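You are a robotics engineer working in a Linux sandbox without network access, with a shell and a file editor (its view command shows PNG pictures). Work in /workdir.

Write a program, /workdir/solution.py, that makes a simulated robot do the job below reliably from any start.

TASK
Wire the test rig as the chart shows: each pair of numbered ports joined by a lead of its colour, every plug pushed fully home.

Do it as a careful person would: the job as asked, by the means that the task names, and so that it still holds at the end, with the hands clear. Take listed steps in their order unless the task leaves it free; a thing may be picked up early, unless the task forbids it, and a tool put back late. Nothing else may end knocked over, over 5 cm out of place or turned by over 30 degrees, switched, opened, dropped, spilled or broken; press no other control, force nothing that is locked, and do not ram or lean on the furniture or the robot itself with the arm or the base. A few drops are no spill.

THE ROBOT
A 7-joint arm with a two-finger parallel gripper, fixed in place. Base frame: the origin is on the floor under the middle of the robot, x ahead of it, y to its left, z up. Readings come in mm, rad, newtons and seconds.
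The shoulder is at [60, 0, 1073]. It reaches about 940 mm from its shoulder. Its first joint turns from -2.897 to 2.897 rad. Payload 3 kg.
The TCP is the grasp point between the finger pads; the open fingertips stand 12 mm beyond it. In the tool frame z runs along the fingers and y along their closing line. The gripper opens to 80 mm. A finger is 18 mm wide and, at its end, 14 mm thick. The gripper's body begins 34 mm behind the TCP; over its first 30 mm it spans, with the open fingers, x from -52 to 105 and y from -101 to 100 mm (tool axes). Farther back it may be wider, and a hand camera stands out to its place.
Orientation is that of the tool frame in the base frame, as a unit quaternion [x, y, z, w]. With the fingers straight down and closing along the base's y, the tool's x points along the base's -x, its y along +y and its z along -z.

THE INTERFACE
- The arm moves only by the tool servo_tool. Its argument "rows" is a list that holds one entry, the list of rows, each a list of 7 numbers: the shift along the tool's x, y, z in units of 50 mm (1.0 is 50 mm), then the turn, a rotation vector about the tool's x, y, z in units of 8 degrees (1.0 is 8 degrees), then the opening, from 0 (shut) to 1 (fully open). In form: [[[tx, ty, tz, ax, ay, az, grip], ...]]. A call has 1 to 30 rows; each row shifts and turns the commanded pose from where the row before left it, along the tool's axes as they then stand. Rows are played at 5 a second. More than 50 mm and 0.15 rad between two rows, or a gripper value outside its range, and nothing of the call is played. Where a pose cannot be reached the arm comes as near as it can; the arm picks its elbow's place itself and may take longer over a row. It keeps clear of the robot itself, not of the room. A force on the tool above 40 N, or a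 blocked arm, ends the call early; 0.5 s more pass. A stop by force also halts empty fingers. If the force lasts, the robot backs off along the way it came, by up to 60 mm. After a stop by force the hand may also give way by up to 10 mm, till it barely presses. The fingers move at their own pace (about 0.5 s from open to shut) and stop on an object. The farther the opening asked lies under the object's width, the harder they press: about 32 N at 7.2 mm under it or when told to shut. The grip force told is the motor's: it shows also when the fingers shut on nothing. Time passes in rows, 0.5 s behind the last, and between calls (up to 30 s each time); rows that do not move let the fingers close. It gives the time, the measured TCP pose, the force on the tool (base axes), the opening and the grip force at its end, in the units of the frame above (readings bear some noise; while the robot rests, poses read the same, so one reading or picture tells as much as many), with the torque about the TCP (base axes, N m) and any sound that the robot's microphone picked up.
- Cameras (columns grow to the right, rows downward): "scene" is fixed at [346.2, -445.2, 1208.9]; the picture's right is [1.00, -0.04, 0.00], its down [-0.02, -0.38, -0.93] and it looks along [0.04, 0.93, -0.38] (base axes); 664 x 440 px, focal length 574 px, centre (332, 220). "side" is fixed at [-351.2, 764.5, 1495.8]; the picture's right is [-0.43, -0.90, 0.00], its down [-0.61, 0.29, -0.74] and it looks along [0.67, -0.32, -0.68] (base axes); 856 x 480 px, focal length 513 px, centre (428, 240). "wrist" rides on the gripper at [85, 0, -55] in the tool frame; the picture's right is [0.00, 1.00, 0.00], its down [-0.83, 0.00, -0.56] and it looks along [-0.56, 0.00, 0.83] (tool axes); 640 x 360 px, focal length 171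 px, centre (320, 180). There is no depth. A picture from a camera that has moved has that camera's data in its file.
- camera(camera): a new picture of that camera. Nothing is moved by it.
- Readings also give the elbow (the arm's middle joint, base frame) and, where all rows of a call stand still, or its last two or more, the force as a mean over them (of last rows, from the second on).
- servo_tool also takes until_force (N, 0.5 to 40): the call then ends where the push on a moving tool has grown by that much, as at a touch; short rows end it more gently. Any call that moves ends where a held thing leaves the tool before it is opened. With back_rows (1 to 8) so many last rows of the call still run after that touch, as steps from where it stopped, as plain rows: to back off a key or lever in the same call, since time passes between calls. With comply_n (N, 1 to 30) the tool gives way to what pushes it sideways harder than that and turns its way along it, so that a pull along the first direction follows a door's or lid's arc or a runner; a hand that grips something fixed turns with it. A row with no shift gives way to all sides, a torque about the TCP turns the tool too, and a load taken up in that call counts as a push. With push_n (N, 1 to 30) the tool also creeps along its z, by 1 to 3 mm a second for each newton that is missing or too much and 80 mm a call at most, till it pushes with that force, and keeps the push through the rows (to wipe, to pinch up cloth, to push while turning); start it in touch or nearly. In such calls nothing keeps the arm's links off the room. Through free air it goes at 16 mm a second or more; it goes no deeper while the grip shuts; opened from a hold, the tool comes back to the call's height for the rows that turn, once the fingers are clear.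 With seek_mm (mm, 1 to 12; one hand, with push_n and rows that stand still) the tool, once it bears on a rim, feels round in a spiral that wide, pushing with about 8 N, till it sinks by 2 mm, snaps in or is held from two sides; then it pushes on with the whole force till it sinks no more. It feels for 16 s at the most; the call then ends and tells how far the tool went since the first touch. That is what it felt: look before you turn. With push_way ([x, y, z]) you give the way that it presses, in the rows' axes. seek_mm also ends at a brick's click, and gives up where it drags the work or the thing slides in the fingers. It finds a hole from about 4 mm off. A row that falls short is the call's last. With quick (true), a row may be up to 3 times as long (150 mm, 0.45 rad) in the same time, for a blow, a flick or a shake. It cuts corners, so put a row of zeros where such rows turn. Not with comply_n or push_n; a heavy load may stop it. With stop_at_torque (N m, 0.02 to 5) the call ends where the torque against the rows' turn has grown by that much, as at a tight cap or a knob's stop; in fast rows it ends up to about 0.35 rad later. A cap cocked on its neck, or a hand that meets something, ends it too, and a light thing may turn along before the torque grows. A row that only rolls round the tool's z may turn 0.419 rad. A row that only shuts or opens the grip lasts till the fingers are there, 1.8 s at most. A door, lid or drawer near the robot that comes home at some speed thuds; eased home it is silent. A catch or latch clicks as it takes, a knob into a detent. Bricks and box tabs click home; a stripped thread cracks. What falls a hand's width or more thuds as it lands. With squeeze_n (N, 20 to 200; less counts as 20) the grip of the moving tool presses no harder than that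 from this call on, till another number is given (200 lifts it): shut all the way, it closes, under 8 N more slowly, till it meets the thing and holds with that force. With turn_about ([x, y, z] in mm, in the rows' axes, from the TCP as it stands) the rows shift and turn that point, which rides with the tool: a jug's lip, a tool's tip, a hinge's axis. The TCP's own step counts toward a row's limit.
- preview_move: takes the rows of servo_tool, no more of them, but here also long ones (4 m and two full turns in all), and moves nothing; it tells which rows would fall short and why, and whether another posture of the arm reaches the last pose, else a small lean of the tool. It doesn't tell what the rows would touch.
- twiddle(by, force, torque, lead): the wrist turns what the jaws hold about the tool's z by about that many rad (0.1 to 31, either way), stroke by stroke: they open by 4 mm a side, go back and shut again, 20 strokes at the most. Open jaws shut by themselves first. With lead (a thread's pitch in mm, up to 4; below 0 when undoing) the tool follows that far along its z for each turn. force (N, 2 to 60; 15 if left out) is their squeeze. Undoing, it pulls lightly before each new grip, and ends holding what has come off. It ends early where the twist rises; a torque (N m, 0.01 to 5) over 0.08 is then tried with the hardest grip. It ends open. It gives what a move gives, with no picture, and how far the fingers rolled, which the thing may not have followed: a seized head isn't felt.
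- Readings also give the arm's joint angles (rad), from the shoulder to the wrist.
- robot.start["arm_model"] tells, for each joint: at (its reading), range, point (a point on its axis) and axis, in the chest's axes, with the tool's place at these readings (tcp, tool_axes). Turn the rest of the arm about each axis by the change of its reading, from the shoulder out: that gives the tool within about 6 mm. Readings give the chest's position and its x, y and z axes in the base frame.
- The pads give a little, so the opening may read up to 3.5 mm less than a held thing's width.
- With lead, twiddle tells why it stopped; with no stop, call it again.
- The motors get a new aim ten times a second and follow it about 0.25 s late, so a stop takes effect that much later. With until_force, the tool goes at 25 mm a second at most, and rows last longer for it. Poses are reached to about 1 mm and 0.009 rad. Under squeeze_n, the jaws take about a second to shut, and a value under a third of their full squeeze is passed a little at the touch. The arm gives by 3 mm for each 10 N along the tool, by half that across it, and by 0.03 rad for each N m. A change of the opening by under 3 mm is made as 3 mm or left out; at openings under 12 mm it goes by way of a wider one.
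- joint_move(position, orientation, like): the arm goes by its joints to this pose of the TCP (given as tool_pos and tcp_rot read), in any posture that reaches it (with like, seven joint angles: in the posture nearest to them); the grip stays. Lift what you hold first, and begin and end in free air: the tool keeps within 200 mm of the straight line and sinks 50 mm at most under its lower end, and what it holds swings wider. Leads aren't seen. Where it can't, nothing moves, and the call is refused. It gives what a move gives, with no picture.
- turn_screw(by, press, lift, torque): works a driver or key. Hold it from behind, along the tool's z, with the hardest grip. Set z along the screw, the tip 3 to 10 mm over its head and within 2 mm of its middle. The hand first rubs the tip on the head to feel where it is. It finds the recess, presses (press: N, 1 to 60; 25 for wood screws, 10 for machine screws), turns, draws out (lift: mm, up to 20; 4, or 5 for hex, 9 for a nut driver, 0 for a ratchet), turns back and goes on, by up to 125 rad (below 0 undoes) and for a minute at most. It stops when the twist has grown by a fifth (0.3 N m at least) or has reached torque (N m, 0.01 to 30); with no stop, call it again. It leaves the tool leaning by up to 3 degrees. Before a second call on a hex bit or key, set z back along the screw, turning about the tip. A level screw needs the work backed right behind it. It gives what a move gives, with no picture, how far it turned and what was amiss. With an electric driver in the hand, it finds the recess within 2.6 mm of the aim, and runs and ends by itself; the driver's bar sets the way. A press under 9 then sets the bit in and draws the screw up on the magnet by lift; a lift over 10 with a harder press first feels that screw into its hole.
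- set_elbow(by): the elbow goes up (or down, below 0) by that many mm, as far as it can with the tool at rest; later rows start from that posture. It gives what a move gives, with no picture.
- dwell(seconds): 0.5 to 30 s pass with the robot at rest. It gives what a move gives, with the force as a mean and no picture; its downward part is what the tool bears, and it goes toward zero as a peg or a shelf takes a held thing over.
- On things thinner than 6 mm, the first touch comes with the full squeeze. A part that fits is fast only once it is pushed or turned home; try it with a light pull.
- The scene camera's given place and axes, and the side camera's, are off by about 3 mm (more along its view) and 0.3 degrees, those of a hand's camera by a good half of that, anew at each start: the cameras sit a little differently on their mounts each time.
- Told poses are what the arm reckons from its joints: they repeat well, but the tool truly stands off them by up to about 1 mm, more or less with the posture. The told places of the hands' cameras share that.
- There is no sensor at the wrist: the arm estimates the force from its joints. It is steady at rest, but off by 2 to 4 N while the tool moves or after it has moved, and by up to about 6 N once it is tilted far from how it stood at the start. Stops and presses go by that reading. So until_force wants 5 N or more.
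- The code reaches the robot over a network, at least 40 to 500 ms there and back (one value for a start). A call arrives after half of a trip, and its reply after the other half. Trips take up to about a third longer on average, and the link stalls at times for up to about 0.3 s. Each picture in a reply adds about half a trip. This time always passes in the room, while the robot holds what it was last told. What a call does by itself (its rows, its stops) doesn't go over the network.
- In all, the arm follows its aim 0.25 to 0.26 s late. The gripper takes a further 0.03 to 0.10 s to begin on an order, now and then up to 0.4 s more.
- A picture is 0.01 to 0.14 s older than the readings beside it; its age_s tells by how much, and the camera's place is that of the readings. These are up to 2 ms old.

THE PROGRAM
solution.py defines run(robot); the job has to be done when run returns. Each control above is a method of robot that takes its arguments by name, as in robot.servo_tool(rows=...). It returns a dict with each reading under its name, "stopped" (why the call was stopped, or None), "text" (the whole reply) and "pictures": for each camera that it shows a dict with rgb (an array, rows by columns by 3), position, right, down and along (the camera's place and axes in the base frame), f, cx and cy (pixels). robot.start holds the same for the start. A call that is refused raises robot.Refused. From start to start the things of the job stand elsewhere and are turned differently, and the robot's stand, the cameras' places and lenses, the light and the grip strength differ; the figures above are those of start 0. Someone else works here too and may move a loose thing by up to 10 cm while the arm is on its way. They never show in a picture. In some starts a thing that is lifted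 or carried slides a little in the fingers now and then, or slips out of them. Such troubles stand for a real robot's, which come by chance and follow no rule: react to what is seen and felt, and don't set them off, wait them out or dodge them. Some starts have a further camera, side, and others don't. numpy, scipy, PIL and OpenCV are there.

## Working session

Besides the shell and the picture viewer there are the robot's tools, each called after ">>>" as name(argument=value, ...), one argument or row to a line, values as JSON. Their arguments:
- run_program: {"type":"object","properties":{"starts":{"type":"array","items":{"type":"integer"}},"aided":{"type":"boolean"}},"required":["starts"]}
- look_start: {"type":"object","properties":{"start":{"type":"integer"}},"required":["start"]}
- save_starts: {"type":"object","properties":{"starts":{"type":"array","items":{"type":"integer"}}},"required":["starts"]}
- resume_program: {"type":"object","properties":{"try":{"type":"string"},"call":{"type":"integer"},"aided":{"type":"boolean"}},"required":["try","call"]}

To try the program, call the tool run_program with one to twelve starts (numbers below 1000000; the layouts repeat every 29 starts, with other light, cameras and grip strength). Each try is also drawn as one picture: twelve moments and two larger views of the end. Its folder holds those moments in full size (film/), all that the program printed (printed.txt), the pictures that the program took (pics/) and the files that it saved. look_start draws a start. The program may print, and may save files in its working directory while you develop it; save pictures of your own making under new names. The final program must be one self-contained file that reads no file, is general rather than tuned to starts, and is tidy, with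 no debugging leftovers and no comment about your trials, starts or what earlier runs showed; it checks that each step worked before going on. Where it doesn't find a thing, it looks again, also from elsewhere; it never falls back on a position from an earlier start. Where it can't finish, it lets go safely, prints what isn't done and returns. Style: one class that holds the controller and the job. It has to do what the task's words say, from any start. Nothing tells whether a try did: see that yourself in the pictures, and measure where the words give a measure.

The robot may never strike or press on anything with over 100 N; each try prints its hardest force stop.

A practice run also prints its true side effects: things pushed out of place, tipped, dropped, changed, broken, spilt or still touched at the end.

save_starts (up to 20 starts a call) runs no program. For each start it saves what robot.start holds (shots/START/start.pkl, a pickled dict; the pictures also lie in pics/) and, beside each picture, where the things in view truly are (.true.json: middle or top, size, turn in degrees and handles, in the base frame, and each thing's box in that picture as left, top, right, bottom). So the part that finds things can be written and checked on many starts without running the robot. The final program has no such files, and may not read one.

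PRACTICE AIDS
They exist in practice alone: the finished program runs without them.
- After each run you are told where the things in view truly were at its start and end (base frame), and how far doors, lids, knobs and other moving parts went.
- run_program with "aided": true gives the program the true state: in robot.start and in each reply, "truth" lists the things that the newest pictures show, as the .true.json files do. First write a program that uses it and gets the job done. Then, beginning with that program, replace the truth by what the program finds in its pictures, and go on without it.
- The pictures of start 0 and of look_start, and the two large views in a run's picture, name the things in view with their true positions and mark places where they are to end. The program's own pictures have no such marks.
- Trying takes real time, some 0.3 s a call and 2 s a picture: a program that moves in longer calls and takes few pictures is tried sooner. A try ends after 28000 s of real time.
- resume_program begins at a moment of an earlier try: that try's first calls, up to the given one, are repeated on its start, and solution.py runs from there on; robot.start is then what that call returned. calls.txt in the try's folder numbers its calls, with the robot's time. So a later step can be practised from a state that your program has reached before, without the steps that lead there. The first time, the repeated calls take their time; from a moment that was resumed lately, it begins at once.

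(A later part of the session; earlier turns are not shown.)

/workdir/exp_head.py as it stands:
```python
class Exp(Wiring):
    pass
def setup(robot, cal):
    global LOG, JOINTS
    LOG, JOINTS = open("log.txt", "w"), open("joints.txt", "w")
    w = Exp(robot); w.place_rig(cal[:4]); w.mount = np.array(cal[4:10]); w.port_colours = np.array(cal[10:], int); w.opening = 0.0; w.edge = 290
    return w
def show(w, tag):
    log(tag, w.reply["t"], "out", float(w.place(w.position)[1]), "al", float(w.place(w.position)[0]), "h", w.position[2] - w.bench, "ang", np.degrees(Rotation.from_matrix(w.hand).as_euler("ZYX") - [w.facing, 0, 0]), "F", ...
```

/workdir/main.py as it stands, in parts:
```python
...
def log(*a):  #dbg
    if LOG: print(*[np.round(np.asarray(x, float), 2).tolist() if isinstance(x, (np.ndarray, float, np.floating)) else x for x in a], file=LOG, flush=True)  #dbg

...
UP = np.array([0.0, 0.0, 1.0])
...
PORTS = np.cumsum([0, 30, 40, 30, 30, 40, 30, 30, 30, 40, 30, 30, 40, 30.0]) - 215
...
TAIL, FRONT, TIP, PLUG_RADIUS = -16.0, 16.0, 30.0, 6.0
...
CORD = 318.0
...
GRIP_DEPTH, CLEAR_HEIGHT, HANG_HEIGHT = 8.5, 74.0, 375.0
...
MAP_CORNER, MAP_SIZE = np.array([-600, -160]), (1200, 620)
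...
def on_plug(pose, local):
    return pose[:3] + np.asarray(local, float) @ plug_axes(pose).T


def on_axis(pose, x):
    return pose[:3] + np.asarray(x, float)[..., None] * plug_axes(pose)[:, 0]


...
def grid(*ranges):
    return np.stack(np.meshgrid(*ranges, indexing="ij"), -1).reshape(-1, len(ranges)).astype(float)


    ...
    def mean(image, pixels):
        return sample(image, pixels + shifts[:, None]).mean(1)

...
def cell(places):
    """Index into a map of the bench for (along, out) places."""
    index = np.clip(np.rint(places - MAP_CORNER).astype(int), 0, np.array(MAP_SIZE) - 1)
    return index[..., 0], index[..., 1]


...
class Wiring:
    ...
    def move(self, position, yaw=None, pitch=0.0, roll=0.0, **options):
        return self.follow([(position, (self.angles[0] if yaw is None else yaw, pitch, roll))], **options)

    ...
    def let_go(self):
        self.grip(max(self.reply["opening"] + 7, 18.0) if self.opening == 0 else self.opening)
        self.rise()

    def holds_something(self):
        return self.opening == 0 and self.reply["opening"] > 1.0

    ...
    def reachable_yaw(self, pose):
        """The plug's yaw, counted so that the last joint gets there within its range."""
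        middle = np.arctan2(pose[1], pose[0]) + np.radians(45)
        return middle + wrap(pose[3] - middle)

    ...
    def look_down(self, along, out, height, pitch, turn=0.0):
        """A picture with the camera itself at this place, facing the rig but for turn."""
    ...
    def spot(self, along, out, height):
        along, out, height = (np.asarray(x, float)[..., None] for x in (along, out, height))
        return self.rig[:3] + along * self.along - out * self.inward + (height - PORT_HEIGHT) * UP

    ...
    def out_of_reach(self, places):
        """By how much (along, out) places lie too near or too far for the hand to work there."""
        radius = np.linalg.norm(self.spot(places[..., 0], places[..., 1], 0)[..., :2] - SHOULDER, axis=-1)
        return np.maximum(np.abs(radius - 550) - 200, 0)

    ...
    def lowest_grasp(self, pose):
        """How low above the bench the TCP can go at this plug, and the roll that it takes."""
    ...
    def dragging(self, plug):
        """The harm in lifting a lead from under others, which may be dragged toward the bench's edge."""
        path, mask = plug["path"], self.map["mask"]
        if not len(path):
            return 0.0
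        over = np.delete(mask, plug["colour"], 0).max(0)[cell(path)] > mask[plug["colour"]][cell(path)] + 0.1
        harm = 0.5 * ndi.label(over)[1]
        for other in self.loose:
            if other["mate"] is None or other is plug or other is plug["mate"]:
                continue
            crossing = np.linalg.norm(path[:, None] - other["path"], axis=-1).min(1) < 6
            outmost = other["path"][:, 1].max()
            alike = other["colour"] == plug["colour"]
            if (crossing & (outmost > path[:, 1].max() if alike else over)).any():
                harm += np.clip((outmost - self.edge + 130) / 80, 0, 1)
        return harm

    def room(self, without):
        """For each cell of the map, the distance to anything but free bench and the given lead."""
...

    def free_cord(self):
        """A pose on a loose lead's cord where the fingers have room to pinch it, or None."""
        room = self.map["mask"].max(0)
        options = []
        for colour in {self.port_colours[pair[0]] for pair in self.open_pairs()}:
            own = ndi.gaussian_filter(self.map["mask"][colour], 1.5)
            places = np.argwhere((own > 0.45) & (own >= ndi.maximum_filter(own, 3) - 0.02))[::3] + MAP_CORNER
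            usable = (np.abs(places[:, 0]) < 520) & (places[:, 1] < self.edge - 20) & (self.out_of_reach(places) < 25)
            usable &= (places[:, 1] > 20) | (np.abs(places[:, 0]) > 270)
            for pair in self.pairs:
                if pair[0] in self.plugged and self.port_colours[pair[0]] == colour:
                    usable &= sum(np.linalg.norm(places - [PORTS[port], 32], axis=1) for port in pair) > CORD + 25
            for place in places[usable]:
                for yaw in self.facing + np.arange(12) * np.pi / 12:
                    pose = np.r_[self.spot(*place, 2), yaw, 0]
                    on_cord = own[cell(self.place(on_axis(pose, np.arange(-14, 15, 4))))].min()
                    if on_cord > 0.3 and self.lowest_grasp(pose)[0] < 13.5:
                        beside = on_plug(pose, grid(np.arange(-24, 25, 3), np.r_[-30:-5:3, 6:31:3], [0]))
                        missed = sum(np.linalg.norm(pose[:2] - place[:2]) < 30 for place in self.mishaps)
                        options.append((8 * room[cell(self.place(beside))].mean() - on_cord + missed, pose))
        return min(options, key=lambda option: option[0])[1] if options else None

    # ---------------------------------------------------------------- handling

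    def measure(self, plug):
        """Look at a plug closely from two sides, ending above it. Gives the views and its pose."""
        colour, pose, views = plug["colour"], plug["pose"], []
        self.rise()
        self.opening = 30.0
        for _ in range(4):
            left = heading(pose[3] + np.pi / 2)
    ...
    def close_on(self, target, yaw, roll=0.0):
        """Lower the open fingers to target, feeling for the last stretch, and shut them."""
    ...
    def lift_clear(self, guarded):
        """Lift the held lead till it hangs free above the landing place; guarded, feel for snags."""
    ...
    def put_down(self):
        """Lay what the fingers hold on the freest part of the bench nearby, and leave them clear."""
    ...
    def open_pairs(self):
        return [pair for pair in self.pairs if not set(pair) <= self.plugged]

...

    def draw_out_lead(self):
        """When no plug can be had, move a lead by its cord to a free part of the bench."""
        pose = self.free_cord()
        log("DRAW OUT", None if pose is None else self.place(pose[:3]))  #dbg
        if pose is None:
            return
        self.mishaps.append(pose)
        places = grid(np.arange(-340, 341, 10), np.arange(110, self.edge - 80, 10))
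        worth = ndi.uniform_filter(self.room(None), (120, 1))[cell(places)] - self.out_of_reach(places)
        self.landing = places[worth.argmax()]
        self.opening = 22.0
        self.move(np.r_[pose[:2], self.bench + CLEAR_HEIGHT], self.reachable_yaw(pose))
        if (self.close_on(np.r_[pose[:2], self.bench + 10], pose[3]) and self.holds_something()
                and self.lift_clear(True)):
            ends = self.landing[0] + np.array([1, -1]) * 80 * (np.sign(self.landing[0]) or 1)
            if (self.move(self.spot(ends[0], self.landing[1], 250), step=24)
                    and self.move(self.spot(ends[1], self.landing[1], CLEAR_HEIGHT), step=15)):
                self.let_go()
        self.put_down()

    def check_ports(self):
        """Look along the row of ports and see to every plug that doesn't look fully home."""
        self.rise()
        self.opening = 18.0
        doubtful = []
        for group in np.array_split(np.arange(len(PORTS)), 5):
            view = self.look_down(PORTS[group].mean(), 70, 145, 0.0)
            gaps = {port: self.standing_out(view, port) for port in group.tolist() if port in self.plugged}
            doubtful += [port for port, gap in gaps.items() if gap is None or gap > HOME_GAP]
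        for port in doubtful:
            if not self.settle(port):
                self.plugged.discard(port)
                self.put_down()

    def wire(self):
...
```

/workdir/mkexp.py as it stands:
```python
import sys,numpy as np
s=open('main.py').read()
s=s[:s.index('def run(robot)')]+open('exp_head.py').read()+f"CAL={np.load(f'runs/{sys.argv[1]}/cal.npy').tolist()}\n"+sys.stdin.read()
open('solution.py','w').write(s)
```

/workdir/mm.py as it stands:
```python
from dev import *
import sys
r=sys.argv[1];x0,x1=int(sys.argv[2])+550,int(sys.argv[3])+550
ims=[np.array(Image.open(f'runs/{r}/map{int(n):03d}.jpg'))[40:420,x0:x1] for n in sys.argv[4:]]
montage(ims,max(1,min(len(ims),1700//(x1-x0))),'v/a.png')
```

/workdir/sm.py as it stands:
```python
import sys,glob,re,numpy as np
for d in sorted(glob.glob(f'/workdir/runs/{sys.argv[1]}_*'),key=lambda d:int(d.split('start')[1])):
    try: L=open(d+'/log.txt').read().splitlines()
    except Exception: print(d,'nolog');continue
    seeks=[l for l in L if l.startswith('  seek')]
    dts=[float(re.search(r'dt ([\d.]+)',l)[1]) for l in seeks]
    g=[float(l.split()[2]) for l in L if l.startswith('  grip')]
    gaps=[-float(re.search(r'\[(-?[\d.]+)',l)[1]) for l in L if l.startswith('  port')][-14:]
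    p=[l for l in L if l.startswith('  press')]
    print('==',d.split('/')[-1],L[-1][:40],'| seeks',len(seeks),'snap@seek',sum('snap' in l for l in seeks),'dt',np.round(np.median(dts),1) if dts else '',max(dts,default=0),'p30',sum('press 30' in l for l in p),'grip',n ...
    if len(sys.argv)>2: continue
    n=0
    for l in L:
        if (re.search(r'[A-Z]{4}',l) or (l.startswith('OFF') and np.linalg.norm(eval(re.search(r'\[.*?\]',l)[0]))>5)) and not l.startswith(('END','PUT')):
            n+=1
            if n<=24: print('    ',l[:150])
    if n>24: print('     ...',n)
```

```bash
cd /workdir && python sm.py 024 | cut -c1-190 | grep -v "elbow REF"; grep -H "^SLIP\|HOOKED" runs/024_*/log.txt | cut -c6-150
```

```text
== 024_start0 END 991.4 [] | seeks 14 snap@seek 5 dt 9.8 18.2 p30 0 grip 32.0 gaps -0.56 0.5
     SLIP lift_clear first 59.3 [-82.57, 153.43] 374.55 0.0
     STOP 59.3 SLIP (injected) [2.82, -7.68, -0.45] [1.025, -0.063, 0.147, 2.032, 0.009, 1.173, -0.794]
     LIFT stopped SLIP (injected) 374.55
     FAILED first 10
     SLIP lift_clear first 105.1 [-33.23, 142.36] 375.05 0.0
     STOP 105.1 SLIP (injected) [-60.47, 71.37, 0.05] [0.948, -0.082, 0.127, 2.054, 0.014, 1.168, -0.881]
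     LIFT stopped SLIP (injected) 375.05
     FAILED first 6
       TOUCHED at 2.11
     SLIP lift_clear first 361.3 [6.81, 168.36] 375.05 0.0
     STOP 361.3 SLIP (injected) [-43.5, 17.59, 0.05] [0.833, -0.19, 0.173, 2.169, 0.037, 1.161, 0.318]
     LIFT stopped SLIP (injected) 375.05
     FAILED first 5
     SLIP lift_clear first 508.8 [-297.77, 128.63] 338.15 0.0
     LIFT stopped SLIP (injected) 338.15
     FAILED first 4
     SLIP lay_out first 659.5 [352.31, 71.57] 244.15 0.0
     STOP 659.5 SLIP (injected) [56.27, -137.84, 152.15] [0.496, 0.314, -0.099, 1.883, 0.04, 0.946, -0.403]
     FAILED first 14
       TOUCHED at 7.25
     FAILED first 11
== 024_start1 END 1405.9 [] | seeks 15 snap@seek 2 dt 7.8 18.2 p30 3 grip 27.2 gaps 0.04 1.64
     SLIP insert second 260.6 [44.81, 34.6] 80.69 0.0
     STOP 260.6 SLIP (injected) [-0.07, -0.17, 46.38] [0.576, 0.595, 0.257, 1.943, -0.237, 0.646, 0.197]
     FAILED second 9
     mate COST 3.48
     SLIP lift_clear first 359.7 [-46.5, 139.58] 301.59 0.0
     LIFT stopped SLIP (injected) 301.59
     FAILED first 10
     SLIP lay_out first 419.3 [182.91, 41.35] 167.69 0.0
     STOP 419.3 SLIP (injected) [28.7, -67.35, 75.69] [0.552, 0.415, 0.052, 1.948, -0.026, 0.78, -0.162]
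     FAILED first 11
     SLIP lift_clear first 469.7 [-144.86, 123.78] 115.19 0.0
     STOP 469.7 SLIP (injected) [1.49, 1.21, -94.44] [1.314, 0.398, -0.138, 2.155, 0.093, 0.59, 1.356]
     LIFT stopped SLIP (injected) 115.19
     FAILED first 8
     SLIP lay_out first 525.7 [-160.28, 150.37] 333.79 0.0
     STOP 525.7 SLIP (injected) [-220.37, 27.46, 241.79] [1.326, 0.01, -0.11, 2.051, 0.003, 1.084, 0.426]
     FAILED first 8
     FAILED first 11
     FAILED mate 11
     UNPLUG 11 [1.3, -1.4, 1.2] 11.6 None
     DRAW OUT [6.0, 217.0]
       TOUCHED at 3.39
== 024_start3 END 1075.1 [] | seeks 15 snap@seek 1 dt 5.4 11.4 p30 0 grip 28.1 gaps -0.32 0.39
     SLIP lift_clear first 56.4 [20.96, 161.19] 327.94 0.0
     STOP 56.4 SLIP (injected) [-0.98, -0.19, -47.06] [0.215, -0.333, 0.033, 2.436, 0.012, 1.038, -0.801]
     LIFT stopped SLIP (injected) 327.94
     FAILED first 5
     SLIP insert second 140.2 [215.44, 34.81] 59.44 0.0
     STOP 140.2 SLIP (injected) [-0.17, -0.37, 22.68] [0.049, 0.501, -0.192, 2.18, 0.206, 0.485, -0.305]
     FAILED second 14
     mate COST 20.37
     FAILED mate 9
     UNPLUG 9 [0.5, 0.5, 0.0] 11.0 None
     SLIP insert second 204.4 [44.74, 35.57] 80.64 0.0
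     STOP 204.4 SLIP (injected) [-0.35, 0.27, 45.21] [0.368, 0.459, -0.209, 2.164, 0.187, 0.585, 0.017]
     SLIP insert second 398.5 [255.64, 144.77] 78.54 0.0
     STOP 398.5 SLIP (injected) [-132.97, -210.52, 2.54] [-0.106, 0.258, -0.157, 2.538, 0.105, 0.351, 1.473]
     FAILED second 9
     SLIP lift_clear first 490.2 [44.26, 165.77] 356.54 0.0
     LIFT stopped SLIP (injected) 356.54
     FAILED first 5
     DRAW OUT [179.0, 247.0]
       TOUCHED at 2.94
== 024_start5 END 959.1 [] | seeks 14 snap@seek 1 dt 7.4 12.5 p30 0 grip 42.9 gaps -0.22 0.64
     SLIP lay_out first 163.4 [-28.59, 37.57] 154.61 0.0
     STOP 163.4 SLIP (injected) [23.21, -56.56, 62.61] [0.67, 0.188, 0.208, 2.344, -0.072, 0.613, 0.15]
     FAILED first 5
     SLIP insert first 432.9 [-114.86, 23.73] 77.61 0.0
     STOP 432.9 SLIP (injected) [7.7, 7.24, 42.53] [0.946, 0.429, 0.084, 2.222, -0.061, 0.511, 0.295]
     FAILED first 4
     SLIP lay_out first 592.5 [126.71, 107.53] 248.81 0.0
     STOP 592.5 SLIP (injected) [-107.36, -24.89, 156.81] [0.548, -0.161, 0.003, 2.485, 0.0, 0.817, -0.23]
     FAILED first 13
     SLIP insert second 785.0 [233.12, 89.34] 83.21 0.0
     STOP 785.0 SLIP (injected) [-41.89, -67.49, 7.21] [0.25, 0.342, 0.096, 2.365, -0.075, 0.44, 0.41]
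     FAILED second 14
     SLIP insert second 806.0 [223.14, 42.32] 85.61 0.0
     STOP 806.0 SLIP (injected) [-15.69, -27.19, 9.61] [0.206, 0.419, 0.187, 2.225, -0.127, 0.508, 0.082]
     FAILED second 14
     mate COST 2.18
== 024_start11 END 937.4 [] | seeks 14 snap@seek 6 dt 7.2 18.0 p30 0 grip 26.9 gaps -0.24 0.79
     SLIP lift_clear first 56.4 [-119.96, 131.64] 375.37 0.0
     STOP 56.4 SLIP (injected) [-15.31, 27.08, 0.37] [0.777, 0.087, 0.257, 1.848, -0.017, 1.208, -0.648]
     LIFT stopped SLIP (injected) 375.37
     FAILED first 10
     SLIP lay_out first 300.9 [-149.72, 65.55] 177.77 0.0
     STOP 300.9 SLIP (injected) [-11.43, -61.42, 85.77] [1.08, 0.499, -0.038, 1.778, 0.026, 0.866, 0.239]
     FAILED first 2
     SLIP lift_clear first 359.3 [-98.07, 155.85] 375.27 0.0
     STOP 359.3 SLIP (injected) [-9.84, 1.56, 0.27] [0.915, -0.002, 0.086, 1.957, -0.003, 1.187, -0.319]
     LIFT stopped SLIP (injected) 375.27
     FAILED first 2
     SLIP insert second 649.5 [327.5, 131.22] 77.37 0.0
     STOP 649.5 SLIP (injected) [45.02, -213.29, 1.37] [0.517, 0.667, -0.239, 1.822, 0.23, 0.682, 0.524]
     FAILED second 12
     SLIP lift_clear first 727.3 [227.83, 104.08] 264.47 0.0
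     LIFT stopped SLIP (injected) 264.47
     FAILED first 8
== 024_start13 END 1393.2 [(1, 2)] | seeks 13 snap@seek 3 dt 7.9 10.7 p30 0 grip 22.95 gaps 0 0
     SLIP lay_out first 70.2 [69.84, 54.06] 256.23 0.0
     STOP 70.2 SLIP (injected) [81.45, -137.64, 164.23] [0.62, 0.093, 0.262, 2.161, -0.033, 0.89, 0.117]
     FAILED first 5
     SLIP lift_clear first 111.5 [104.21, 117.2] 68.13 0.0
     STOP 111.5 SLIP (injected) [4.31, 4.18, -141.65] [1.337, 0.382, -0.457, 2.423, 0.435, 0.408, 0.949]
     LIFT stopped SLIP (injected) 68.13
     FAILED first 10
     SLIP lift_clear first 159.3 [56.46, 93.77] 189.23 0.0
     STOP 159.3 SLIP (injected) [3.41, 2.17, -20.67] [1.487, 0.12, -0.574, 2.347, 0.106, 0.693, 1.07]
     LIFT stopped SLIP (injected) 189.23
     FAILED first 10
     SLIP lift_clear first 307.5 [228.05, 106.08] 232.93 0.0
     STOP 307.5 SLIP (injected) [17.47, 16.37, -142.07] [0.391, 0.01, 0.18, 2.328, -0.002, 0.805, -2.005]
     LIFT stopped SLIP (injected) 232.93
     FAILED first 11
     SLIP insert second 398.5 [15.25, 22.48] 77.33 0.0
     STOP 398.5 SLIP (injected) [8.08, 8.08, 42.81] [1.211, 0.538, -0.243, 2.049, 0.227, 0.604, 0.028]
     FAILED second 8
     mate COST 20.65
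     FAILED mate 11
     UNPLUG 11 [0.9, 0.8, 0.8] 11.0 None
     mate COST 2.03
     DRAW OUT None
       TOUCHED at 10.13
     ... 50
024_start0/log.txt:SLIP lift_clear first 59.3 [-82.57, 153.43] 374.55 0.0
024_start0/log.txt:SLIP lift_clear first 105.1 [-33.23, 142.36] 375.05 0.0
024_start0/log.txt:SLIP lift_clear first 361.3 [6.81, 168.36] 375.05 0.0
024_start0/log.txt:SLIP lift_clear first 508.8 [-297.77, 128.63] 338.15 0.0
024_start0/log.txt:SLIP lay_out first 659.5 [352.31, 71.57] 244.15 0.0
024_start1/log.txt:SLIP insert second 260.6 [44.81, 34.6] 80.69 0.0
024_start1/log.txt:SLIP lift_clear first 359.7 [-46.5, 139.58] 301.59 0.0
024_start1/log.txt:SLIP lay_out first 419.3 [182.91, 41.35] 167.69 0.0
024_start1/log.txt:SLIP lift_clear first 469.7 [-144.86, 123.78] 115.19 0.0
024_start1/log.txt:SLIP lay_out first 525.7 [-160.28, 150.37] 333.79 0.0
024_start11/log.txt:SLIP lift_clear first 56.4 [-119.96, 131.64] 375.37 0.0
024_start11/log.txt:SLIP lay_out first 300.9 [-149.72, 65.55] 177.77 0.0
024_start11/log.txt:SLIP lift_clear first 359.3 [-98.07, 155.85] 375.27 0.0
024_start11/log.txt:SLIP insert second 649.5 [327.5, 131.22] 77.37 0.0
024_start11/log.txt:SLIP lift_clear first 727.3 [227.83, 104.08] 264.47 0.0
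024_start13/log.txt:SLIP lay_out first 70.2 [69.84, 54.06] 256.23 0.0
024_start13/log.txt:SLIP lift_clear first 111.5 [104.21, 117.2] 68.13 0.0
024_start13/log.txt:SLIP lift_clear first 159.3 [56.46, 93.77] 189.23 0.0
024_start13/log.txt:SLIP lift_clear first 307.5 [228.05, 106.08] 232.93 0.0
024_start13/log.txt:SLIP insert second 398.5 [15.25, 22.48] 77.33 0.0
024_start3/log.txt:SLIP lift_clear first 56.4 [20.96, 161.19] 327.94 0.0
024_start3/log.txt:SLIP insert second 140.2 [215.44, 34.81] 59.44 0.0
024_start3/log.txt:SLIP insert second 204.4 [44.74, 35.57] 80.64 0.0
024_start3/log.txt:SLIP insert second 398.5 [255.64, 144.77] 78.54 0.0
024_start3/log.txt:SLIP lift_clear first 490.2 [44.26, 165.77] 356.54 0.0
024_start5/log.txt:SLIP lay_out first 163.4 [-28.59, 37.57] 154.61 0.0
024_start5/log.txt:SLIP insert first 432.9 [-114.86, 23.73] 77.61 0.0
024_start5/log.txt:SLIP lay_out first 592.5 [126.71, 107.53] 248.81 0.0
024_start5/log.txt:SLIP insert second 785.0 [233.12, 89.34] 83.21 0.0
024_start5/log.txt:SLIP insert second 806.0 [223.14, 42.32] 85.61 0.0
```

```bash
cd /workdir && awk '/UNPLUG 11/{f=1} f' runs/024_start13/log.txt | grep -v "^elbow\|  held\|  seek\|  press" | cut -c1-250 | head -120; ls runs/024_start13 | tr '\n' ' '
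```

```text
UNPLUG 11 [0.9, 0.8, 0.8] 11.0 None
mate 88 [-80.0, 160.0] [(-47, 180, 1.04, 1.2, 3.1)]
pick 90 490.8 blue [-46.56, 180.44] h 6.25 yaw 102.45 rise 0.77 shape [0.99, 0.99] hemmed 0.0 tcp 14.75 0.0
  grip 11.0 23.2 [0.01, -0.13, 0.08] [0.5, 0.1, 1.1] [0.859, 0.461, 0.222, 2.489, -0.436, 0.222, -1.101]
survey 98 536.8 edge 287.0 loose 10 [('r', -163, 191, 1.17, 2.0, 324), ('r', 293, 154, 1.12, 1.0, 316), ('r', 286, 195, 1.11, 1.0, 316), ('r', -316, 35, 1.15, 1.2, 324), ('r', -169, 149, 1.11, 2.0, 324), ('b', -151, 107, 1.12, 1.6, 324), ('r', 145, 1
options [(-0.1, 145, 145, (11, 12)), (-0.1, 145, 145, (8, 13)), (0.2, 201, 228, (11, 12)), (0.2, 201, 228, (8, 13))]
landing 66.22 11 [190.0, 190.0]
pick 100 548.4 red [144.43, 145.42] h 6.0 yaw 84.89 rise -0.51 shape [0.97, 0.98] hemmed 0.0 tcp 14.5 0.0
  grip 11.0 23.1 [-0.36, -0.24, 0.03] [0.2, -1.0, 1.6] [0.571, 0.454, 0.113, 2.489, -0.253, 0.202, -1.349]
mate 102 [190.0, 190.0] [(216, 189, 0.74, 4.4, 8.3)]
mate COST 2.03
pick 104 608.6 red [216.67, 191.12] h 6.0 yaw 173.85 rise -0.66 shape [0.4, 0.88] hemmed 0.0 tcp 14.5 0.0
  grip 11.4 23.0 [0.06, 0.04, 0.13] [-0.3, 0.1, 0.4] [0.211, 0.426, 0.229, 2.576, -0.55, 0.176, -2.855]
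survey 112 657.6 edge 286.0 loose 8 [('r', 287, 195, 1.17, 1.0, 316), ('r', -162, 191, 1.17, 1.8, 324), ('r', 293, 154, 1.15, 1.0, 316), ('r', -169, 149, 1.16, 1.8, 324), ('r', -316, 35, 1.16, 1.1, 320), ('b', -150, 107, 1.09, 1.4, 316), ('r', -324, 
options [(0.1, 293, 154, (8, 13)), (0.1, 287, 195, (8, 13)), (0.5, -316, 35, (8, 13)), (0.7, -324, -6, (8, 13))]
landing 74.89 13 [420.0, 140.0]
pick 114 668.6 red [292.33, 154.13] h 6.0 yaw 81.8 rise -1.67 shape [0.98, 0.98] hemmed 0.0 tcp 14.5 0.0
  grip 10.8 23.3 [-0.17, -0.07, 0.13] [1.4, -0.6, 0.3] [0.33, 0.482, 0.066, 2.419, -0.126, 0.243, -1.696]
mate 116 [420.0, 140.0] [(385, 170, 1.09, 1.2, 3.5)]
pick 118 713.6 red [384.59, 170.83] h 6.0 yaw -102.42 rise -1.36 shape [1.0, 1.0] hemmed 0.0 tcp 14.5 0.0
  grip 11.4 22.5 [0.74, 0.67, 0.43] [0.6, -1.5, 0.5] [0.344, 0.524, -0.087, 2.327, 0.134, 0.3, 1.14]
survey 126 761.0 edge 287.0 loose 6 [('r', -163, 191, 1.13, 2.2, 324), ('r', -170, 149, 1.16, 2.2, 324), ('r', -316, 35, 1.13, 1.1, 324), ('r', -324, -6, 1.14, 1.1, 324), ('b', -150, 108, 1.12, 1.7, 320), ('b', -160, 68, 1.12, 1.7, 320)]
options [(2.0, -150, 108, (3, 6)), (2.6, -160, 68, (3, 6)), (3.3, -316, 35, (0, 5)), (3.5, -324, -6, (0, 5))]
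landing 74.73 6 [160.0, 190.0]
pick 128 771.9 blue [-150.38, 107.21] h 6.0 yaw -76.4 rise 1.02 shape [1.0, 1.0] hemmed 0.0 tcp 14.5 0.0
  grip 11.0 23.4 [-0.54, -0.74, -0.77] [1.6, 1.0, 1.7] [1.503, 0.628, -0.188, 2.122, 0.274, 0.41, 1.667]
mate 130 [160.0, 190.0] [(141, 193, 1.02, 3.5, 4.4)]
pick 132 824.5 blue [141.21, 192.95] h 6.0 yaw -109.41 rise 1.25 shape [0.99, 1.0] hemmed 0.0 tcp 14.5 0.0
  grip 10.8 23.4 [0.12, 0.2, 0.53] [0.8, -1.4, 1.1] [0.817, 0.389, -0.049, 2.641, 0.14, 0.112, 1.766]
survey 140 870.7 edge 287.0 loose 4 [('r', -316, 35, 1.14, 1.1, 324), ('r', -143, 155, 1.07, 6.7, 328), ('r', -122, 148, 0.87, 6.7, 328), ('r', -321, -7, 0.79, 1.1, 324)]
options [(0.8, -316, 35, (0, 5)), (2.6, -321, -7, (0, 5)), (3.6, -316, 35, (1, 2)), (5.4, -321, -7, (1, 2))]
landing 74.89 0 [-420.0, 140.0]
pick 142 879.0 red [-315.55, 34.53] h 6.0 yaw -78.75 rise -0.74 shape [0.97, 1.0] hemmed 0.0 tcp 14.5 0.0
  grip 11.0 23.3 [-0.04, 0.25, 0.03] [1.5, -0.3, 0.6] [1.543, 0.96, -0.124, 1.44, 0.143, 0.749, 1.953]
OFF 916.7 [3.04, 1.4, 1.83] [1.227, 0.742, 0.086, 1.651, -0.077, 0.785, 0.565] [0.5, 0.0, -0.2]
mate 144 [-420.0, 140.0] [(-362, 181, 1.16, 1.4, 4.9), (-120, 146, 0.81, 18.2, 40.1), (-141, 152, 0.62, 22.0, 45.8)]
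pick 146 925.0 red [-361.42, 181.65] h 6.0 yaw 104.99 rise -0.85 shape [0.99, 0.99] hemmed 0.0 tcp 14.5 0.0
  grip 11.4 23.1 [-0.64, 0.09, -0.27] [0.7, -0.2, 1.7] [1.257, 0.82, 0.394, 1.805, -0.506, 0.616, -0.67]
survey 151 973.9 edge 287.0 loose 2 [('r', -142, 155, 0.94, 4.7, 296), ('r', -119, 147, 0.87, 4.7, 296)]
options []
DRAW OUT None
survey 155 986.1 edge 287.0 loose 2 [('r', -142, 155, 0.91, 4.5, 296), ('r', -120, 146, 0.85, 4.5, 296)]
options [(11.8, -142, 155, (1, 2))]
landing 74.89 1 [-390.0, 140.0]
pick 157 995.7 red [-142.7, 155.58] h 6.0 yaw 137.5 rise 0.13 shape [0.88, 0.86] hemmed 0.16 tcp 14.5 0.0
  TOUCHED at 10.13
FAILED first 2
survey 162 1016.3 edge 287.0 loose 2 [('r', -142, 155, 0.89, 10.0, 348), ('r', -119, 146, 0.91, 10.0, 348)]
options []
DRAW OUT None
survey 166 1028.8 edge 287.0 loose 2 [('r', -143, 155, 0.92, 8.6, 336), ('r', -120, 147, 0.84, 8.6, 336)]
options []
DRAW OUT None
survey 170 1040.3 edge 287.0 loose 2 [('r', -142, 155, 0.93, 6.3, 292), ('r', -120, 146, 0.85, 6.3, 292)]
options []
DRAW OUT None
survey 174 1051.5 edge 287.0 loose 2 [('r', -142, 155, 0.95, 9.0, 332), ('r', -120, 147, 0.83, 9.0, 332)]
options [(16.0, -120, 147, (1, 2)), (16.1, -142, 155, (1, 2))]
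landing 74.89 1 [-390.0, 140.0]
pick 176 1062.2 red [-120.9, 149.63] h 6.49 yaw 167.85 rise -7.56 shape [0.68, 0.79] hemmed 0.51 tcp 14.99 0.0
  TOUCHED at 9.34
FAILED first 2
survey 181 1082.0 edge 287.0 loose 2 [('r', -119, 148, 0.91, 5.7, 300), ('r', -141, 157, 0.89, 5.7, 300)]
options []
DRAW OUT None
survey 185 1092.4 edge 287.0 loose 2 [('r', -140, 156, 0.92, 11.9, 348), ('r', -121, 148, 0.84, 11.9, 348)]
options []
DRAW OUT None
survey 192 1111.3 edge 287.0 loose 2 [('r', -141, 157, 1.06, 8.4, 336), ('r', -120, 148, 0.9, 8.4, 336)]
options []
DRAW OUT None
survey 196 1122.3 edge 287.0 loose 2 [('r', -140, 156, 0.93, 11.0, 344), ('r', -121, 147, 0.84, 11.0, 344)]
options [(16.9, -140, 156, (1, 2))]
landing 74.89 1 [-390.0, 140.0]
pick 198 1131.9 red [-141.25, 157.03] h 6.0 yaw 140.7 rise 1.23 shape [0.86, 0.85] hemmed 0.18 tcp 14.5 0.0
  TOUCHED at 10.33
FAILED first 2
survey 203 1151.6 edge 287.0 loose 2 [('r', -142, 155, 0.93, 9.2, 316), ('r', -120, 148, 0.82, 9.2, 316)]
options []
DRAW OUT None
survey 207 1163.5 edge 287.0 loose 2 [('r', -142, 155, 0.94, 10.0, 312), ('r', -121, 148, 0.86, 10.0, 312)]
options []
DRAW OUT None
survey 211 1175.1 edge 287.0 loose 2 [('r', -142, 155, 0.96, 9.8, 320), ('r', -120, 148, 0.83, 9.8, 320)]
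options []
DRAW OUT None
survey 215 1185.0 edge 287.0 loose 2 [('r', -142, 155, 0.93, 9.6, 308), ('r', -120, 149, 0.85, 9.6, 308)]
options []
DRAW OUT None
survey 219 1195.0 edge 287.0 loose 2 [('r', -142, 156, 0.94, 8.3, 316), ('r', -120, 148, 0.84, 8.3, 316)]
options [(21.3, -120, 148, (1, 2))]
landing 74.89 1 [-390.0, 140.0]
pick 221 1206.1 red [-120.9, 150.27] h 7.55 yaw 168.01 rise -7.83 shape [0.7, 0.79] hemmed 0.51 tcp 16.05 0.0
  TOUCHED at 7.58
FAILED first 2
survey 229 1237.7 edge 287.0 loose 2 [('r', -123, 150, 0.85, 9.6, 368), ('r', -140, 154, 0.78, 9.6, 368)]
options []
DRAW OUT None
survey 233 1252.3 edge 287.0 loose 2 [('r', -120, 148, 0.92, 10.1, 328), ('r', -141, 157, 0.95, 10.1, 328)]
options []
DRAW OUT None
survey 240 1274.9 edge 286.0 loose 2 [('r', -141, 157, 1.06, 7.8, 348), ('r', -120, 148, 0.91, 7.8, 348)]
options []
DRAW OUT None
survey 244 1290.7 edge 287.0 loose 2 [('r', -141, 157, 0.96, 9.9, 324), ('r', -120, 148, 0.84, 9.9, 324)]
options []
DRAW OUT None
survey 251 1311.2 edge 287.0 loose 2 [('r', -123, 151, 0.88, 8.8, 368), ('r', -139, 154, 0.74, 8.8, 368)]
options [(20.4, -123, 151, (1, 2))]
landing 74.89 1 [-390.0, 140.0]
pick 253 1320.0 red [-120.7, 150.12] h 7.64 yaw 179.12 rise -7.75 shape [0.71, 0.78] hemmed 0.48 tcp 16.14 0.0
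  TOUCHED at 7.49
FAILED first 2
survey 261 1351.5 edge 287.0 loose 2 [('r', -141, 157, 1.02, 10.1, 368), ('r', -120, 148, 0.93, 10.1, 368)]
options []
DRAW OUT None
survey 268 1374.7 edge 287.0 loose 2 [('r', -141, 157, 1.06, 8.9, 332), ('r', -123, 150, 0.88, 8.9, 332)]
options []
DRAW OUT None
survey 272 1388.0 edge 286.0 loose 2 [('r', -120, 147, 0.85, 11.9, 280), ('r', -141, 157, 0.88, 11.9, 280)]
cal.npy calls.txt film film.png joints.txt log.txt map016.jpg map026.jpg map036.jpg map046.jpg map050.jpg map060.jpg map070.jpg map074.jpg map079.jpg map086.jpg map088.jpg map098.jpg map102.jpg map112.jpg map116.jpg map126.jpg map130.jpg map140.jpg map144.jpg map151.jpg map155.jpg map162.jpg map166.jpg map170.jpg map174.jpg map181.jpg map185.jpg map192.jpg map196.jpg map203.jpg map207.jpg map211.jpg map215.jpg map219.jpg map229.jpg map233.jpg map240.jpg map244.jpg map251.jpg map261.jpg map268.jpg map272.jpg pics printed.txt solution.py 
```

```bash
cd /workdir && python mm.py 024_start13 -400 150 126 140 151 272 && python -c "
import cv2,glob,numpy as np
f=sorted(glob.glob('runs/024_start13/pics/*_wrist.png'),key=lambda s:int(s.split('/')[-1].split('_')[0]))
a=cv2.imread('v/a.png'); b=np.hstack([cv2.imread(f[156]),cv2.imread(f[157])]); b=cv2.resize(b,(a.shape[1],int(b.shape[0]*a.shape[1]/b.shape[1])))
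cv2.imwrite('v/a.png',np.vstack([a,b]))"
```

```text
(no output)
```

View /workdir/v/a.png

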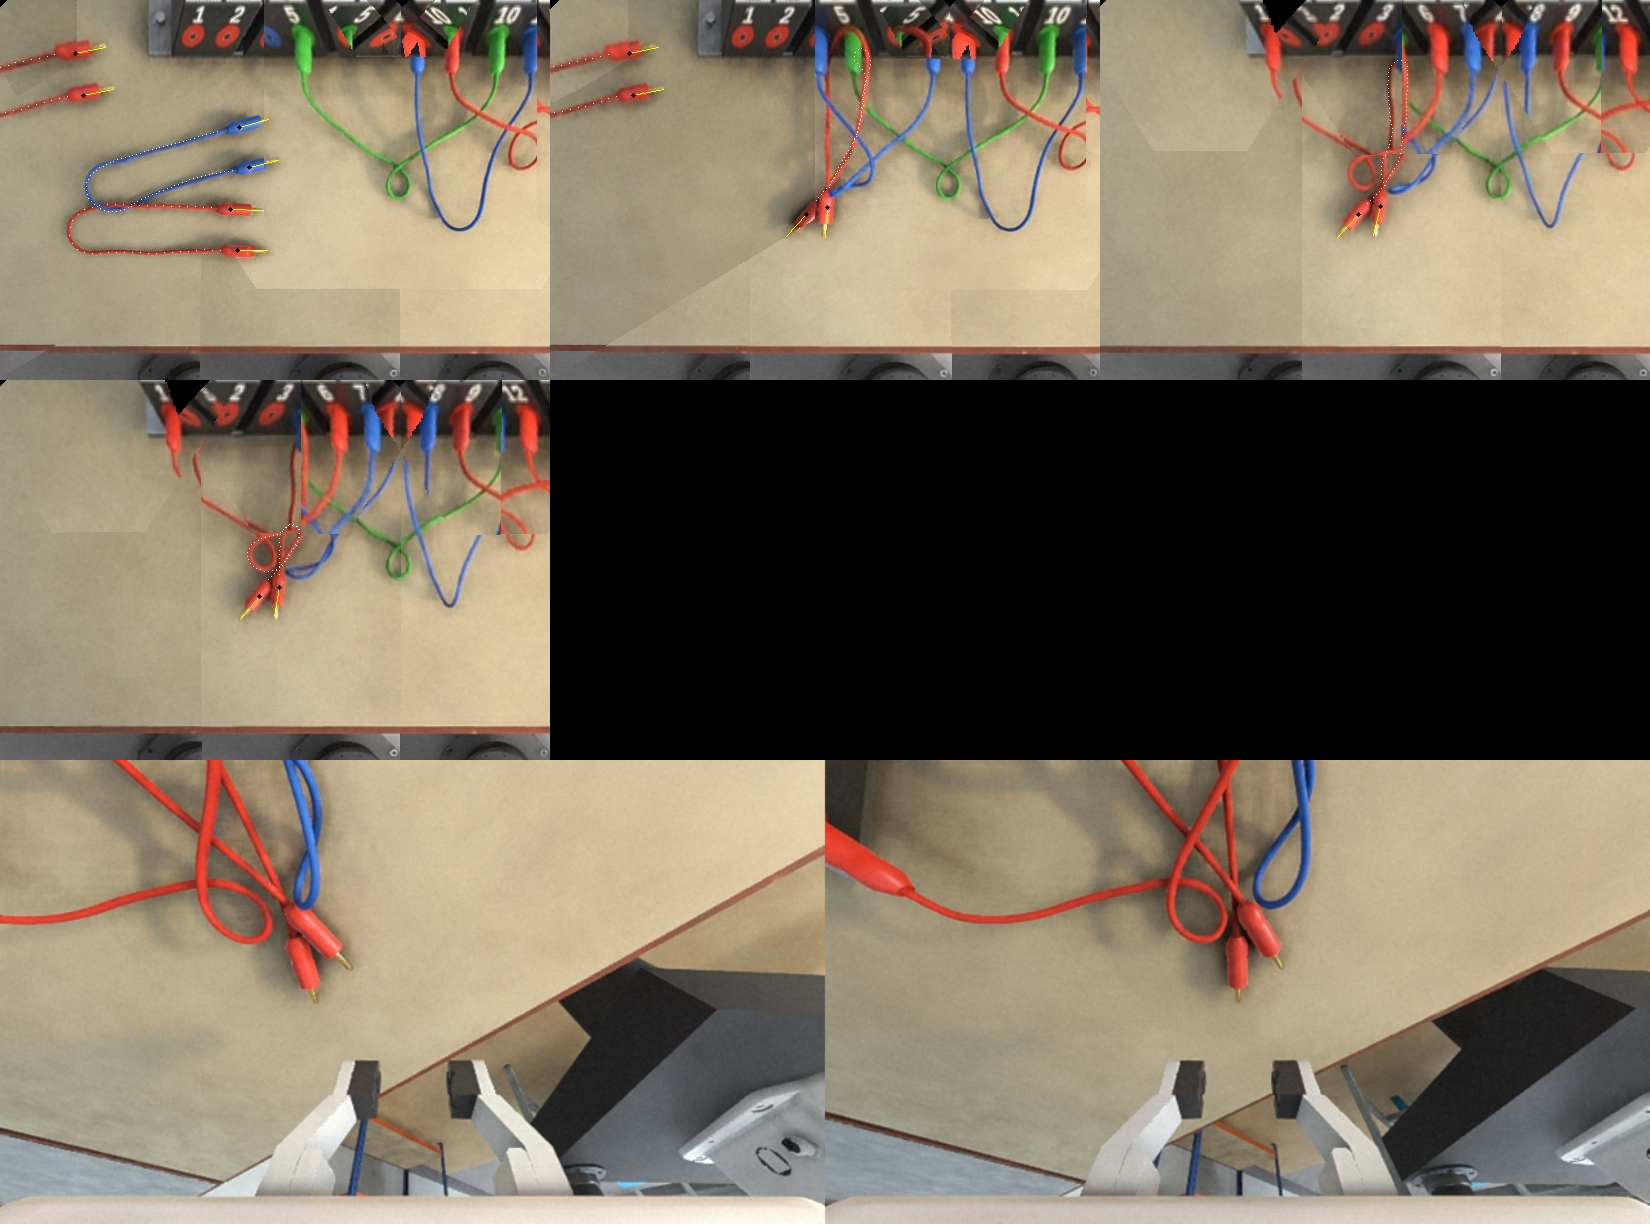

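```bash
cd /workdir && python - <<'EOF'
s=open('main.py').read()
old=s[s.index('    def free_cord(self):'):s.index('    # ---------------------------------------------------------------- handling')]
new='''    def share(self, image, pose, xs, ys):
        """The mean of a map of the bench at xs, and ys to both sides of a pose."""
        return image[cell(self.place(on_plug(pose, grid(xs, np.r_[ys, -ys], [0]))))].mean()

    def cord_holds(self):
        """Where the fingers have room to pinch a loose lead's cord: (cost, pose, opening)."""
        taken = self.map["mask"].max(0)
        for colour in {self.port_colours[pair[0]] for pair in self.open_pairs()}:
            own = ndi.gaussian_filter(self.map["mask"][colour], 1.5)
            places = np.argwhere((own > 0.45) & (own >= ndi.maximum_filter(own, 3) - 0.02))[::3] + MAP_CORNER
            usable = (np.abs(places[:, 0]) < 520) & (places[:, 1] < self.edge - 20) & (self.out_of_reach(places) < 25)
            usable &= (places[:, 1] > 20) | (np.abs(places[:, 0]) > 270)
            for pair in self.pairs:
                if pair[0] in self.plugged and self.port_colours[pair[0]] == colour:
                    usable &= sum(np.linalg.norm(places - [PORTS[port], 32], axis=1) for port in pair) > CORD + 25
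            for place in places[usable]:
                for yaw in self.facing + np.arange(12) * np.pi / 12:
                    pose = np.r_[self.spot(*place, 2), yaw, 0]
                    on_cord = own[cell(self.place(on_axis(pose, np.arange(-14, 15, 4))))].min()
                    if on_cord > 0.3 and self.lowest_grasp(pose)[0] < 13.5:
                        yield 8 * self.share(taken, pose, np.arange(-24, 25, 3), np.arange(6, 31, 3)) - on_cord, pose, 22.0

    def end_holds(self):
        """Where the fingers can take a hemmed-in plug by its pin, or with its neighbour: likewise."""
        plugs = [plug["pose"] for plug in self.loose if plug["score"] > 0.75]

        def drawn(body_width):
            image = np.zeros(MAP_SIZE, np.uint8)
            for plug in plugs:
                tail, front, tip = np.transpose(cell(self.place(on_axis(plug, [TAIL + 4, FRONT - 5, TIP])))[::-1]).tolist()
                cv2.line(cv2.line(image, tail, front, 1, body_width), front, tip, 1, 5)
            return image

        cords = self.map["mask"].max(0) * (1 - drawn(20))
        taken = np.maximum(cords, drawn(13))
        xs = np.arange(-12, 13, 2)
        for plug in plugs:
            for x, y, turn, opening in grid([0, 10, 28], range(-20, 21, 4), [-0.3, 0, 0.3], [18, 26, 36, 50]):
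                pose = np.r_[on_plug(plug, [x, y, 0]), plug[3] + turn, 0]
                if abs(y) > opening / 2 - (5 if x > FRONT else 9) or self.out_of_reach(self.place(pose[:3])) > 25:
                    continue
                cost = (40 * self.share(taken, pose, xs, opening / 2 + np.arange(-2, 18, 2))
                        + 15 * self.share(cords, pose, xs, np.arange(1, opening / 2, 2))
                        + (opening + abs(y)) / 50 + abs(turn) - 0.6)
                if cost < 3 and self.lowest_grasp(pose)[0] < pose[2] - self.bench + GRIP_DEPTH + 1.5:
                    yield cost, pose, opening

'''
s=s.replace(old,new)
old=s[s.index('    def draw_out_lead(self):'):s.index('    def check_ports(self):')]
new='''    def draw_out_lead(self):
        """When no plug can be taken for plugging, move a lead to a free part of the bench."""
        holds = [(cost + sum(np.linalg.norm(pose[:2] - place[:2]) < 20 for place in self.mishaps), pose, opening)
                 for cost, pose, opening in (*self.cord_holds(), *self.end_holds())]
        if not holds:
            log("DRAW OUT None")  #dbg
            return
        _, pose, self.opening = min(holds, key=lambda hold: hold[0])
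        log("DRAW OUT", _, self.place(pose[:3]), pose[2] - self.bench, float(np.degrees(pose[3] - self.facing)), self.opening)  #dbg
        self.mishaps.append(pose)
        places = grid(np.arange(-340, 341, 10), np.arange(110, self.edge - 80, 10))
        worth = ndi.uniform_filter(self.room(None), (120, 1))[cell(places)] - self.out_of_reach(places)
        along, out = self.landing = places[worth.argmax()]
        sweep = np.copysign(80, along)
        release = CLEAR_HEIGHT if pose[2] < self.bench + PLUG_RADIUS / 2 else 30
        self.move(np.r_[pose[:2], self.bench + CLEAR_HEIGHT], self.reachable_yaw(pose))
        if (self.close_on(pose[:3] + GRIP_DEPTH * UP, pose[3]) and self.holds_something() and self.lift_clear(True)
                and self.move(self.spot(along + sweep, out, 250), step=24)
                and self.move(self.spot(along - sweep, out, release), step=15)):
            self.let_go()
        self.put_down()

'''
s=s.replace(old,new)
s=s.replace("harm = 0.5 * ndi.label(over)[1]","harm = 1.0 * ndi.label(over)[1]")
open('main.py','w').write(s)
EOF
grep "^chart" runs/024_start13/log.txt | tail -1; grep -n " 97[0-9]\.\| 96[0-9]\." runs/024_start13/calls.txt
python mkexp.py 024_start13 <<'EOF'
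def run(robot):
    w = setup(robot, CAL)
    w.pairs = [(0, 5), (1, 2), (3, 6), (4, 9), (7, 10), (8, 13), (11, 12)]
    w.plugged = set(range(14)) - {1, 2}; w.snapped = set(w.plugged)
    w.wire(); w.look_down(0, 200, 300, 0.2); log("END", w.reply["t"], w.open_pairs())
EOF
```

```text
chart 9 [(0, 5), (1, 2), (3, 6), (4, 9), (7, 10), (8, 13), (11, 12)]
557:557 960.6 s servo_tool
558:558 963.5 s servo_tool
559:559 965.4 s joint_move
560:560 965.5 s camera
561:561 968.0 s servo_tool
562:562 968.0 s camera
563:563 969.6 s servo_tool
564:564 969.7 s camera
565:565 971.5 s servo_tool
566:566 973.9 s joint_move
567:567 973.9 s camera
568:568 977.6 s servo_tool
569:569 977.7 s camera
```

>>> resume_program(
  try="024_start13",
  call=557,
)

```text
start 13: the program ran to its end; ended at 1185 s after 122 calls; force stops 0; side effects: none; picture: runs/025_start13/film.png
truly, at the start (base frame, mm): red lead middle [96.0, 573.0, 743.0]; red plug middle [155.0, 484.0, 746.0], turned 164.0 degrees; red plug middle [179.0, 518.0, 746.0], turned -47.0 degrees; red lead middle [457.0, 153.0, 743.0]; red plug middle [375.0, 210.0, 746.0], turned 99.0 degrees; red plug middle [402.0, 242.0, 746.0], turned -162.0 degrees; blue lead middle [147.0, 603.0, 744.0]; blue plug middle [223.0, 536.0, 746.0], turned -126.0 degrees; blue plug middle [245.0, 572.0, 746.0], turned -166.0 degrees; green lead middle [374.0, 275.0, 743.0]; green plug middle [293.0, 339.0, 746.0], turned 165.0 degrees; green plug middle [325.0, 366.0, 746.0], turned 116.0 degrees; blue lead middle [599.0, 265.0, 743.0]; blue plug middle [502.0, 301.0, 746.0], turned 176.0 degrees; blue plug middle [525.0, 337.0, 746.0], turned 162.0 degrees; red lead middle [84.0, 778.0, 743.0]
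truly, at the end (base frame, mm): red lead middle [208.0, 567.0, 756.0]; red plug middle [291.0, 606.0, 766.0], turned -45.0 degrees; red plug middle [262.0, 634.0, 766.0], turned 135.0 degrees; red lead middle [486.0, 311.0, 752.0]; red plug middle [524.0, 373.0, 766.0], turned -45.0 degrees; red plug middle [496.0, 401.0, 766.0], turned 130.0 degrees; blue lead middle [282.0, 497.0, 758.0]; blue plug middle [382.0, 514.0, 766.0], turned 134.0 degrees; blue plug middle [312.0, 584.0, 766.0], turned 136.0 degrees; green lead middle [339.0, 450.0, 751.0]; green plug middle [453.0, 443.0, 766.0], turned -45.0 degrees; green plug middle [333.0, 563.0, 766.0], turned 132.0 degrees; blue lead middle [367.0, 396.0, 760.0]; blue plug middle [474.0, 422.0, 766.0], turned 137.0 degrees; blue plug middle [404.0, 493.0, 766.0], turned 136.0 degrees; red lead middle [247.0, 541.0, 756.0]
```

```bash
cd /workdir && grep -v "^elbow\|  port" runs/025_start13/log.txt | cut -c1-230; ls runs/025_start13 | grep map; cat runs/025_start13/printed.txt | tail
```

```text
survey 4 971.3 edge 287.0 loose 2 [('r', -142, 155, 0.9, 5.2, 292), ('r', -119, 146, 0.91, 5.2, 292)]
options []
DRAW OUT -0.22 [-160.63, 176.08] 6.02 137.5 18.0
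  grip 2.6 22.1 [-0.61, -0.02, 0.31] [0.3, 0.5, -0.9] [0.843, 0.597, 0.438, 2.278, -0.679, 0.391, -1.333]
survey 9 1026.9 edge 287.0 loose 2 [('r', -252, 182, 1.14, 1.0, 316), ('r', -340, 195, 1.08, 1.0, 316)]
options [(0.0, -252, 182, (1, 2)), (0.1, -340, 195, (1, 2))]
landing 74.89 1 [-390.0, 140.0]
pick 11 1036.3 red [-249.52, 181.39] h 7.42 yaw -34.55 rise 11.36 shape [0.99, 0.99] hemmed 0.0 tcp 15.92 0.0
  grip 11.0 22.9 [0.26, 0.47, 0.21] [0.2, -0.5, 0.6] [1.3, 0.616, 0.183, 2.133, -0.276, 0.415, 1.674]
  held 12 [-0.92, 0.22, -8.45] 16.82 shape 0.99 expected [0.0, -8.71] 11.36 change 1.06 opening 11.0
FAILED first 2
PUT DOWN [-230.0, 110.0] 11.0
survey 17 1078.7 edge 287.0 loose 2 [('r', -408, 144, 1.09, 8.1, 300), ('r', -233, 111, 0.96, 8.1, 300)]
options [(0.3, -408, 144, (1, 2)), (0.7, -233, 111, (1, 2))]
landing 74.89 1 [-390.0, 140.0]
pick 19 1088.4 red [-407.3, 144.7] h 6.61 yaw 64.45 rise -4.45 shape [0.99, 1.0] hemmed 0.0 tcp 15.11 0.0
  grip 11.2 23.2 [0.6, 0.04, -0.08] [-0.9, 0.3, 1.3] [1.395, 0.935, 0.295, 1.529, -0.356, 0.73, -0.077]
  held 20 [-1.03, -0.04, -8.86] -0.51 shape 0.85 expected [0.0, -8.42] -4.45 change 0.69 opening 11.0
  seek 2 start [0.26, -0.19, -0.54] err [9.78, 0.12, -1.52] dt 10.8 ang [-0.19, -0.01, -0.28]  it sank and bears again, or 11.0 
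  press 22 out 15.34 [-19.2, -0.51, 2.64]  snap
mate 21 [-390.0, 140.0] [(-334, 146, 1.13, 1.8, 4.6)]
pick 23 1149.2 red [-333.14, 147.31] h 7.55 yaw 119.41 rise -6.85 shape [0.99, 0.99] hemmed 0.0 tcp 16.05 0.0
  grip 11.0 23.1 [-0.35, -0.04, 0.18] [0.4, 0.2, 0.9] [1.332, 0.785, 0.244, 1.808, -0.312, 0.581, -1.063]
  held 24 [-0.93, -0.0, -8.66] -3.31 shape 0.85 expected [0.0, -8.68] -6.85 change 0.52 opening 11.0
  seek 3 start [-0.09, 0.46, 0.48] err [8.75, -0.1, 0.09] dt 4.3 ang [0.2, 0.31, 0.12]  it sank and bears again, or 11.0 
  press 22 out 17.19 [-19.88, 0.42, 2.63]  snap
END 1185.0 []
map004.jpg
map009.jpg
map017.jpg
map021.jpg
```

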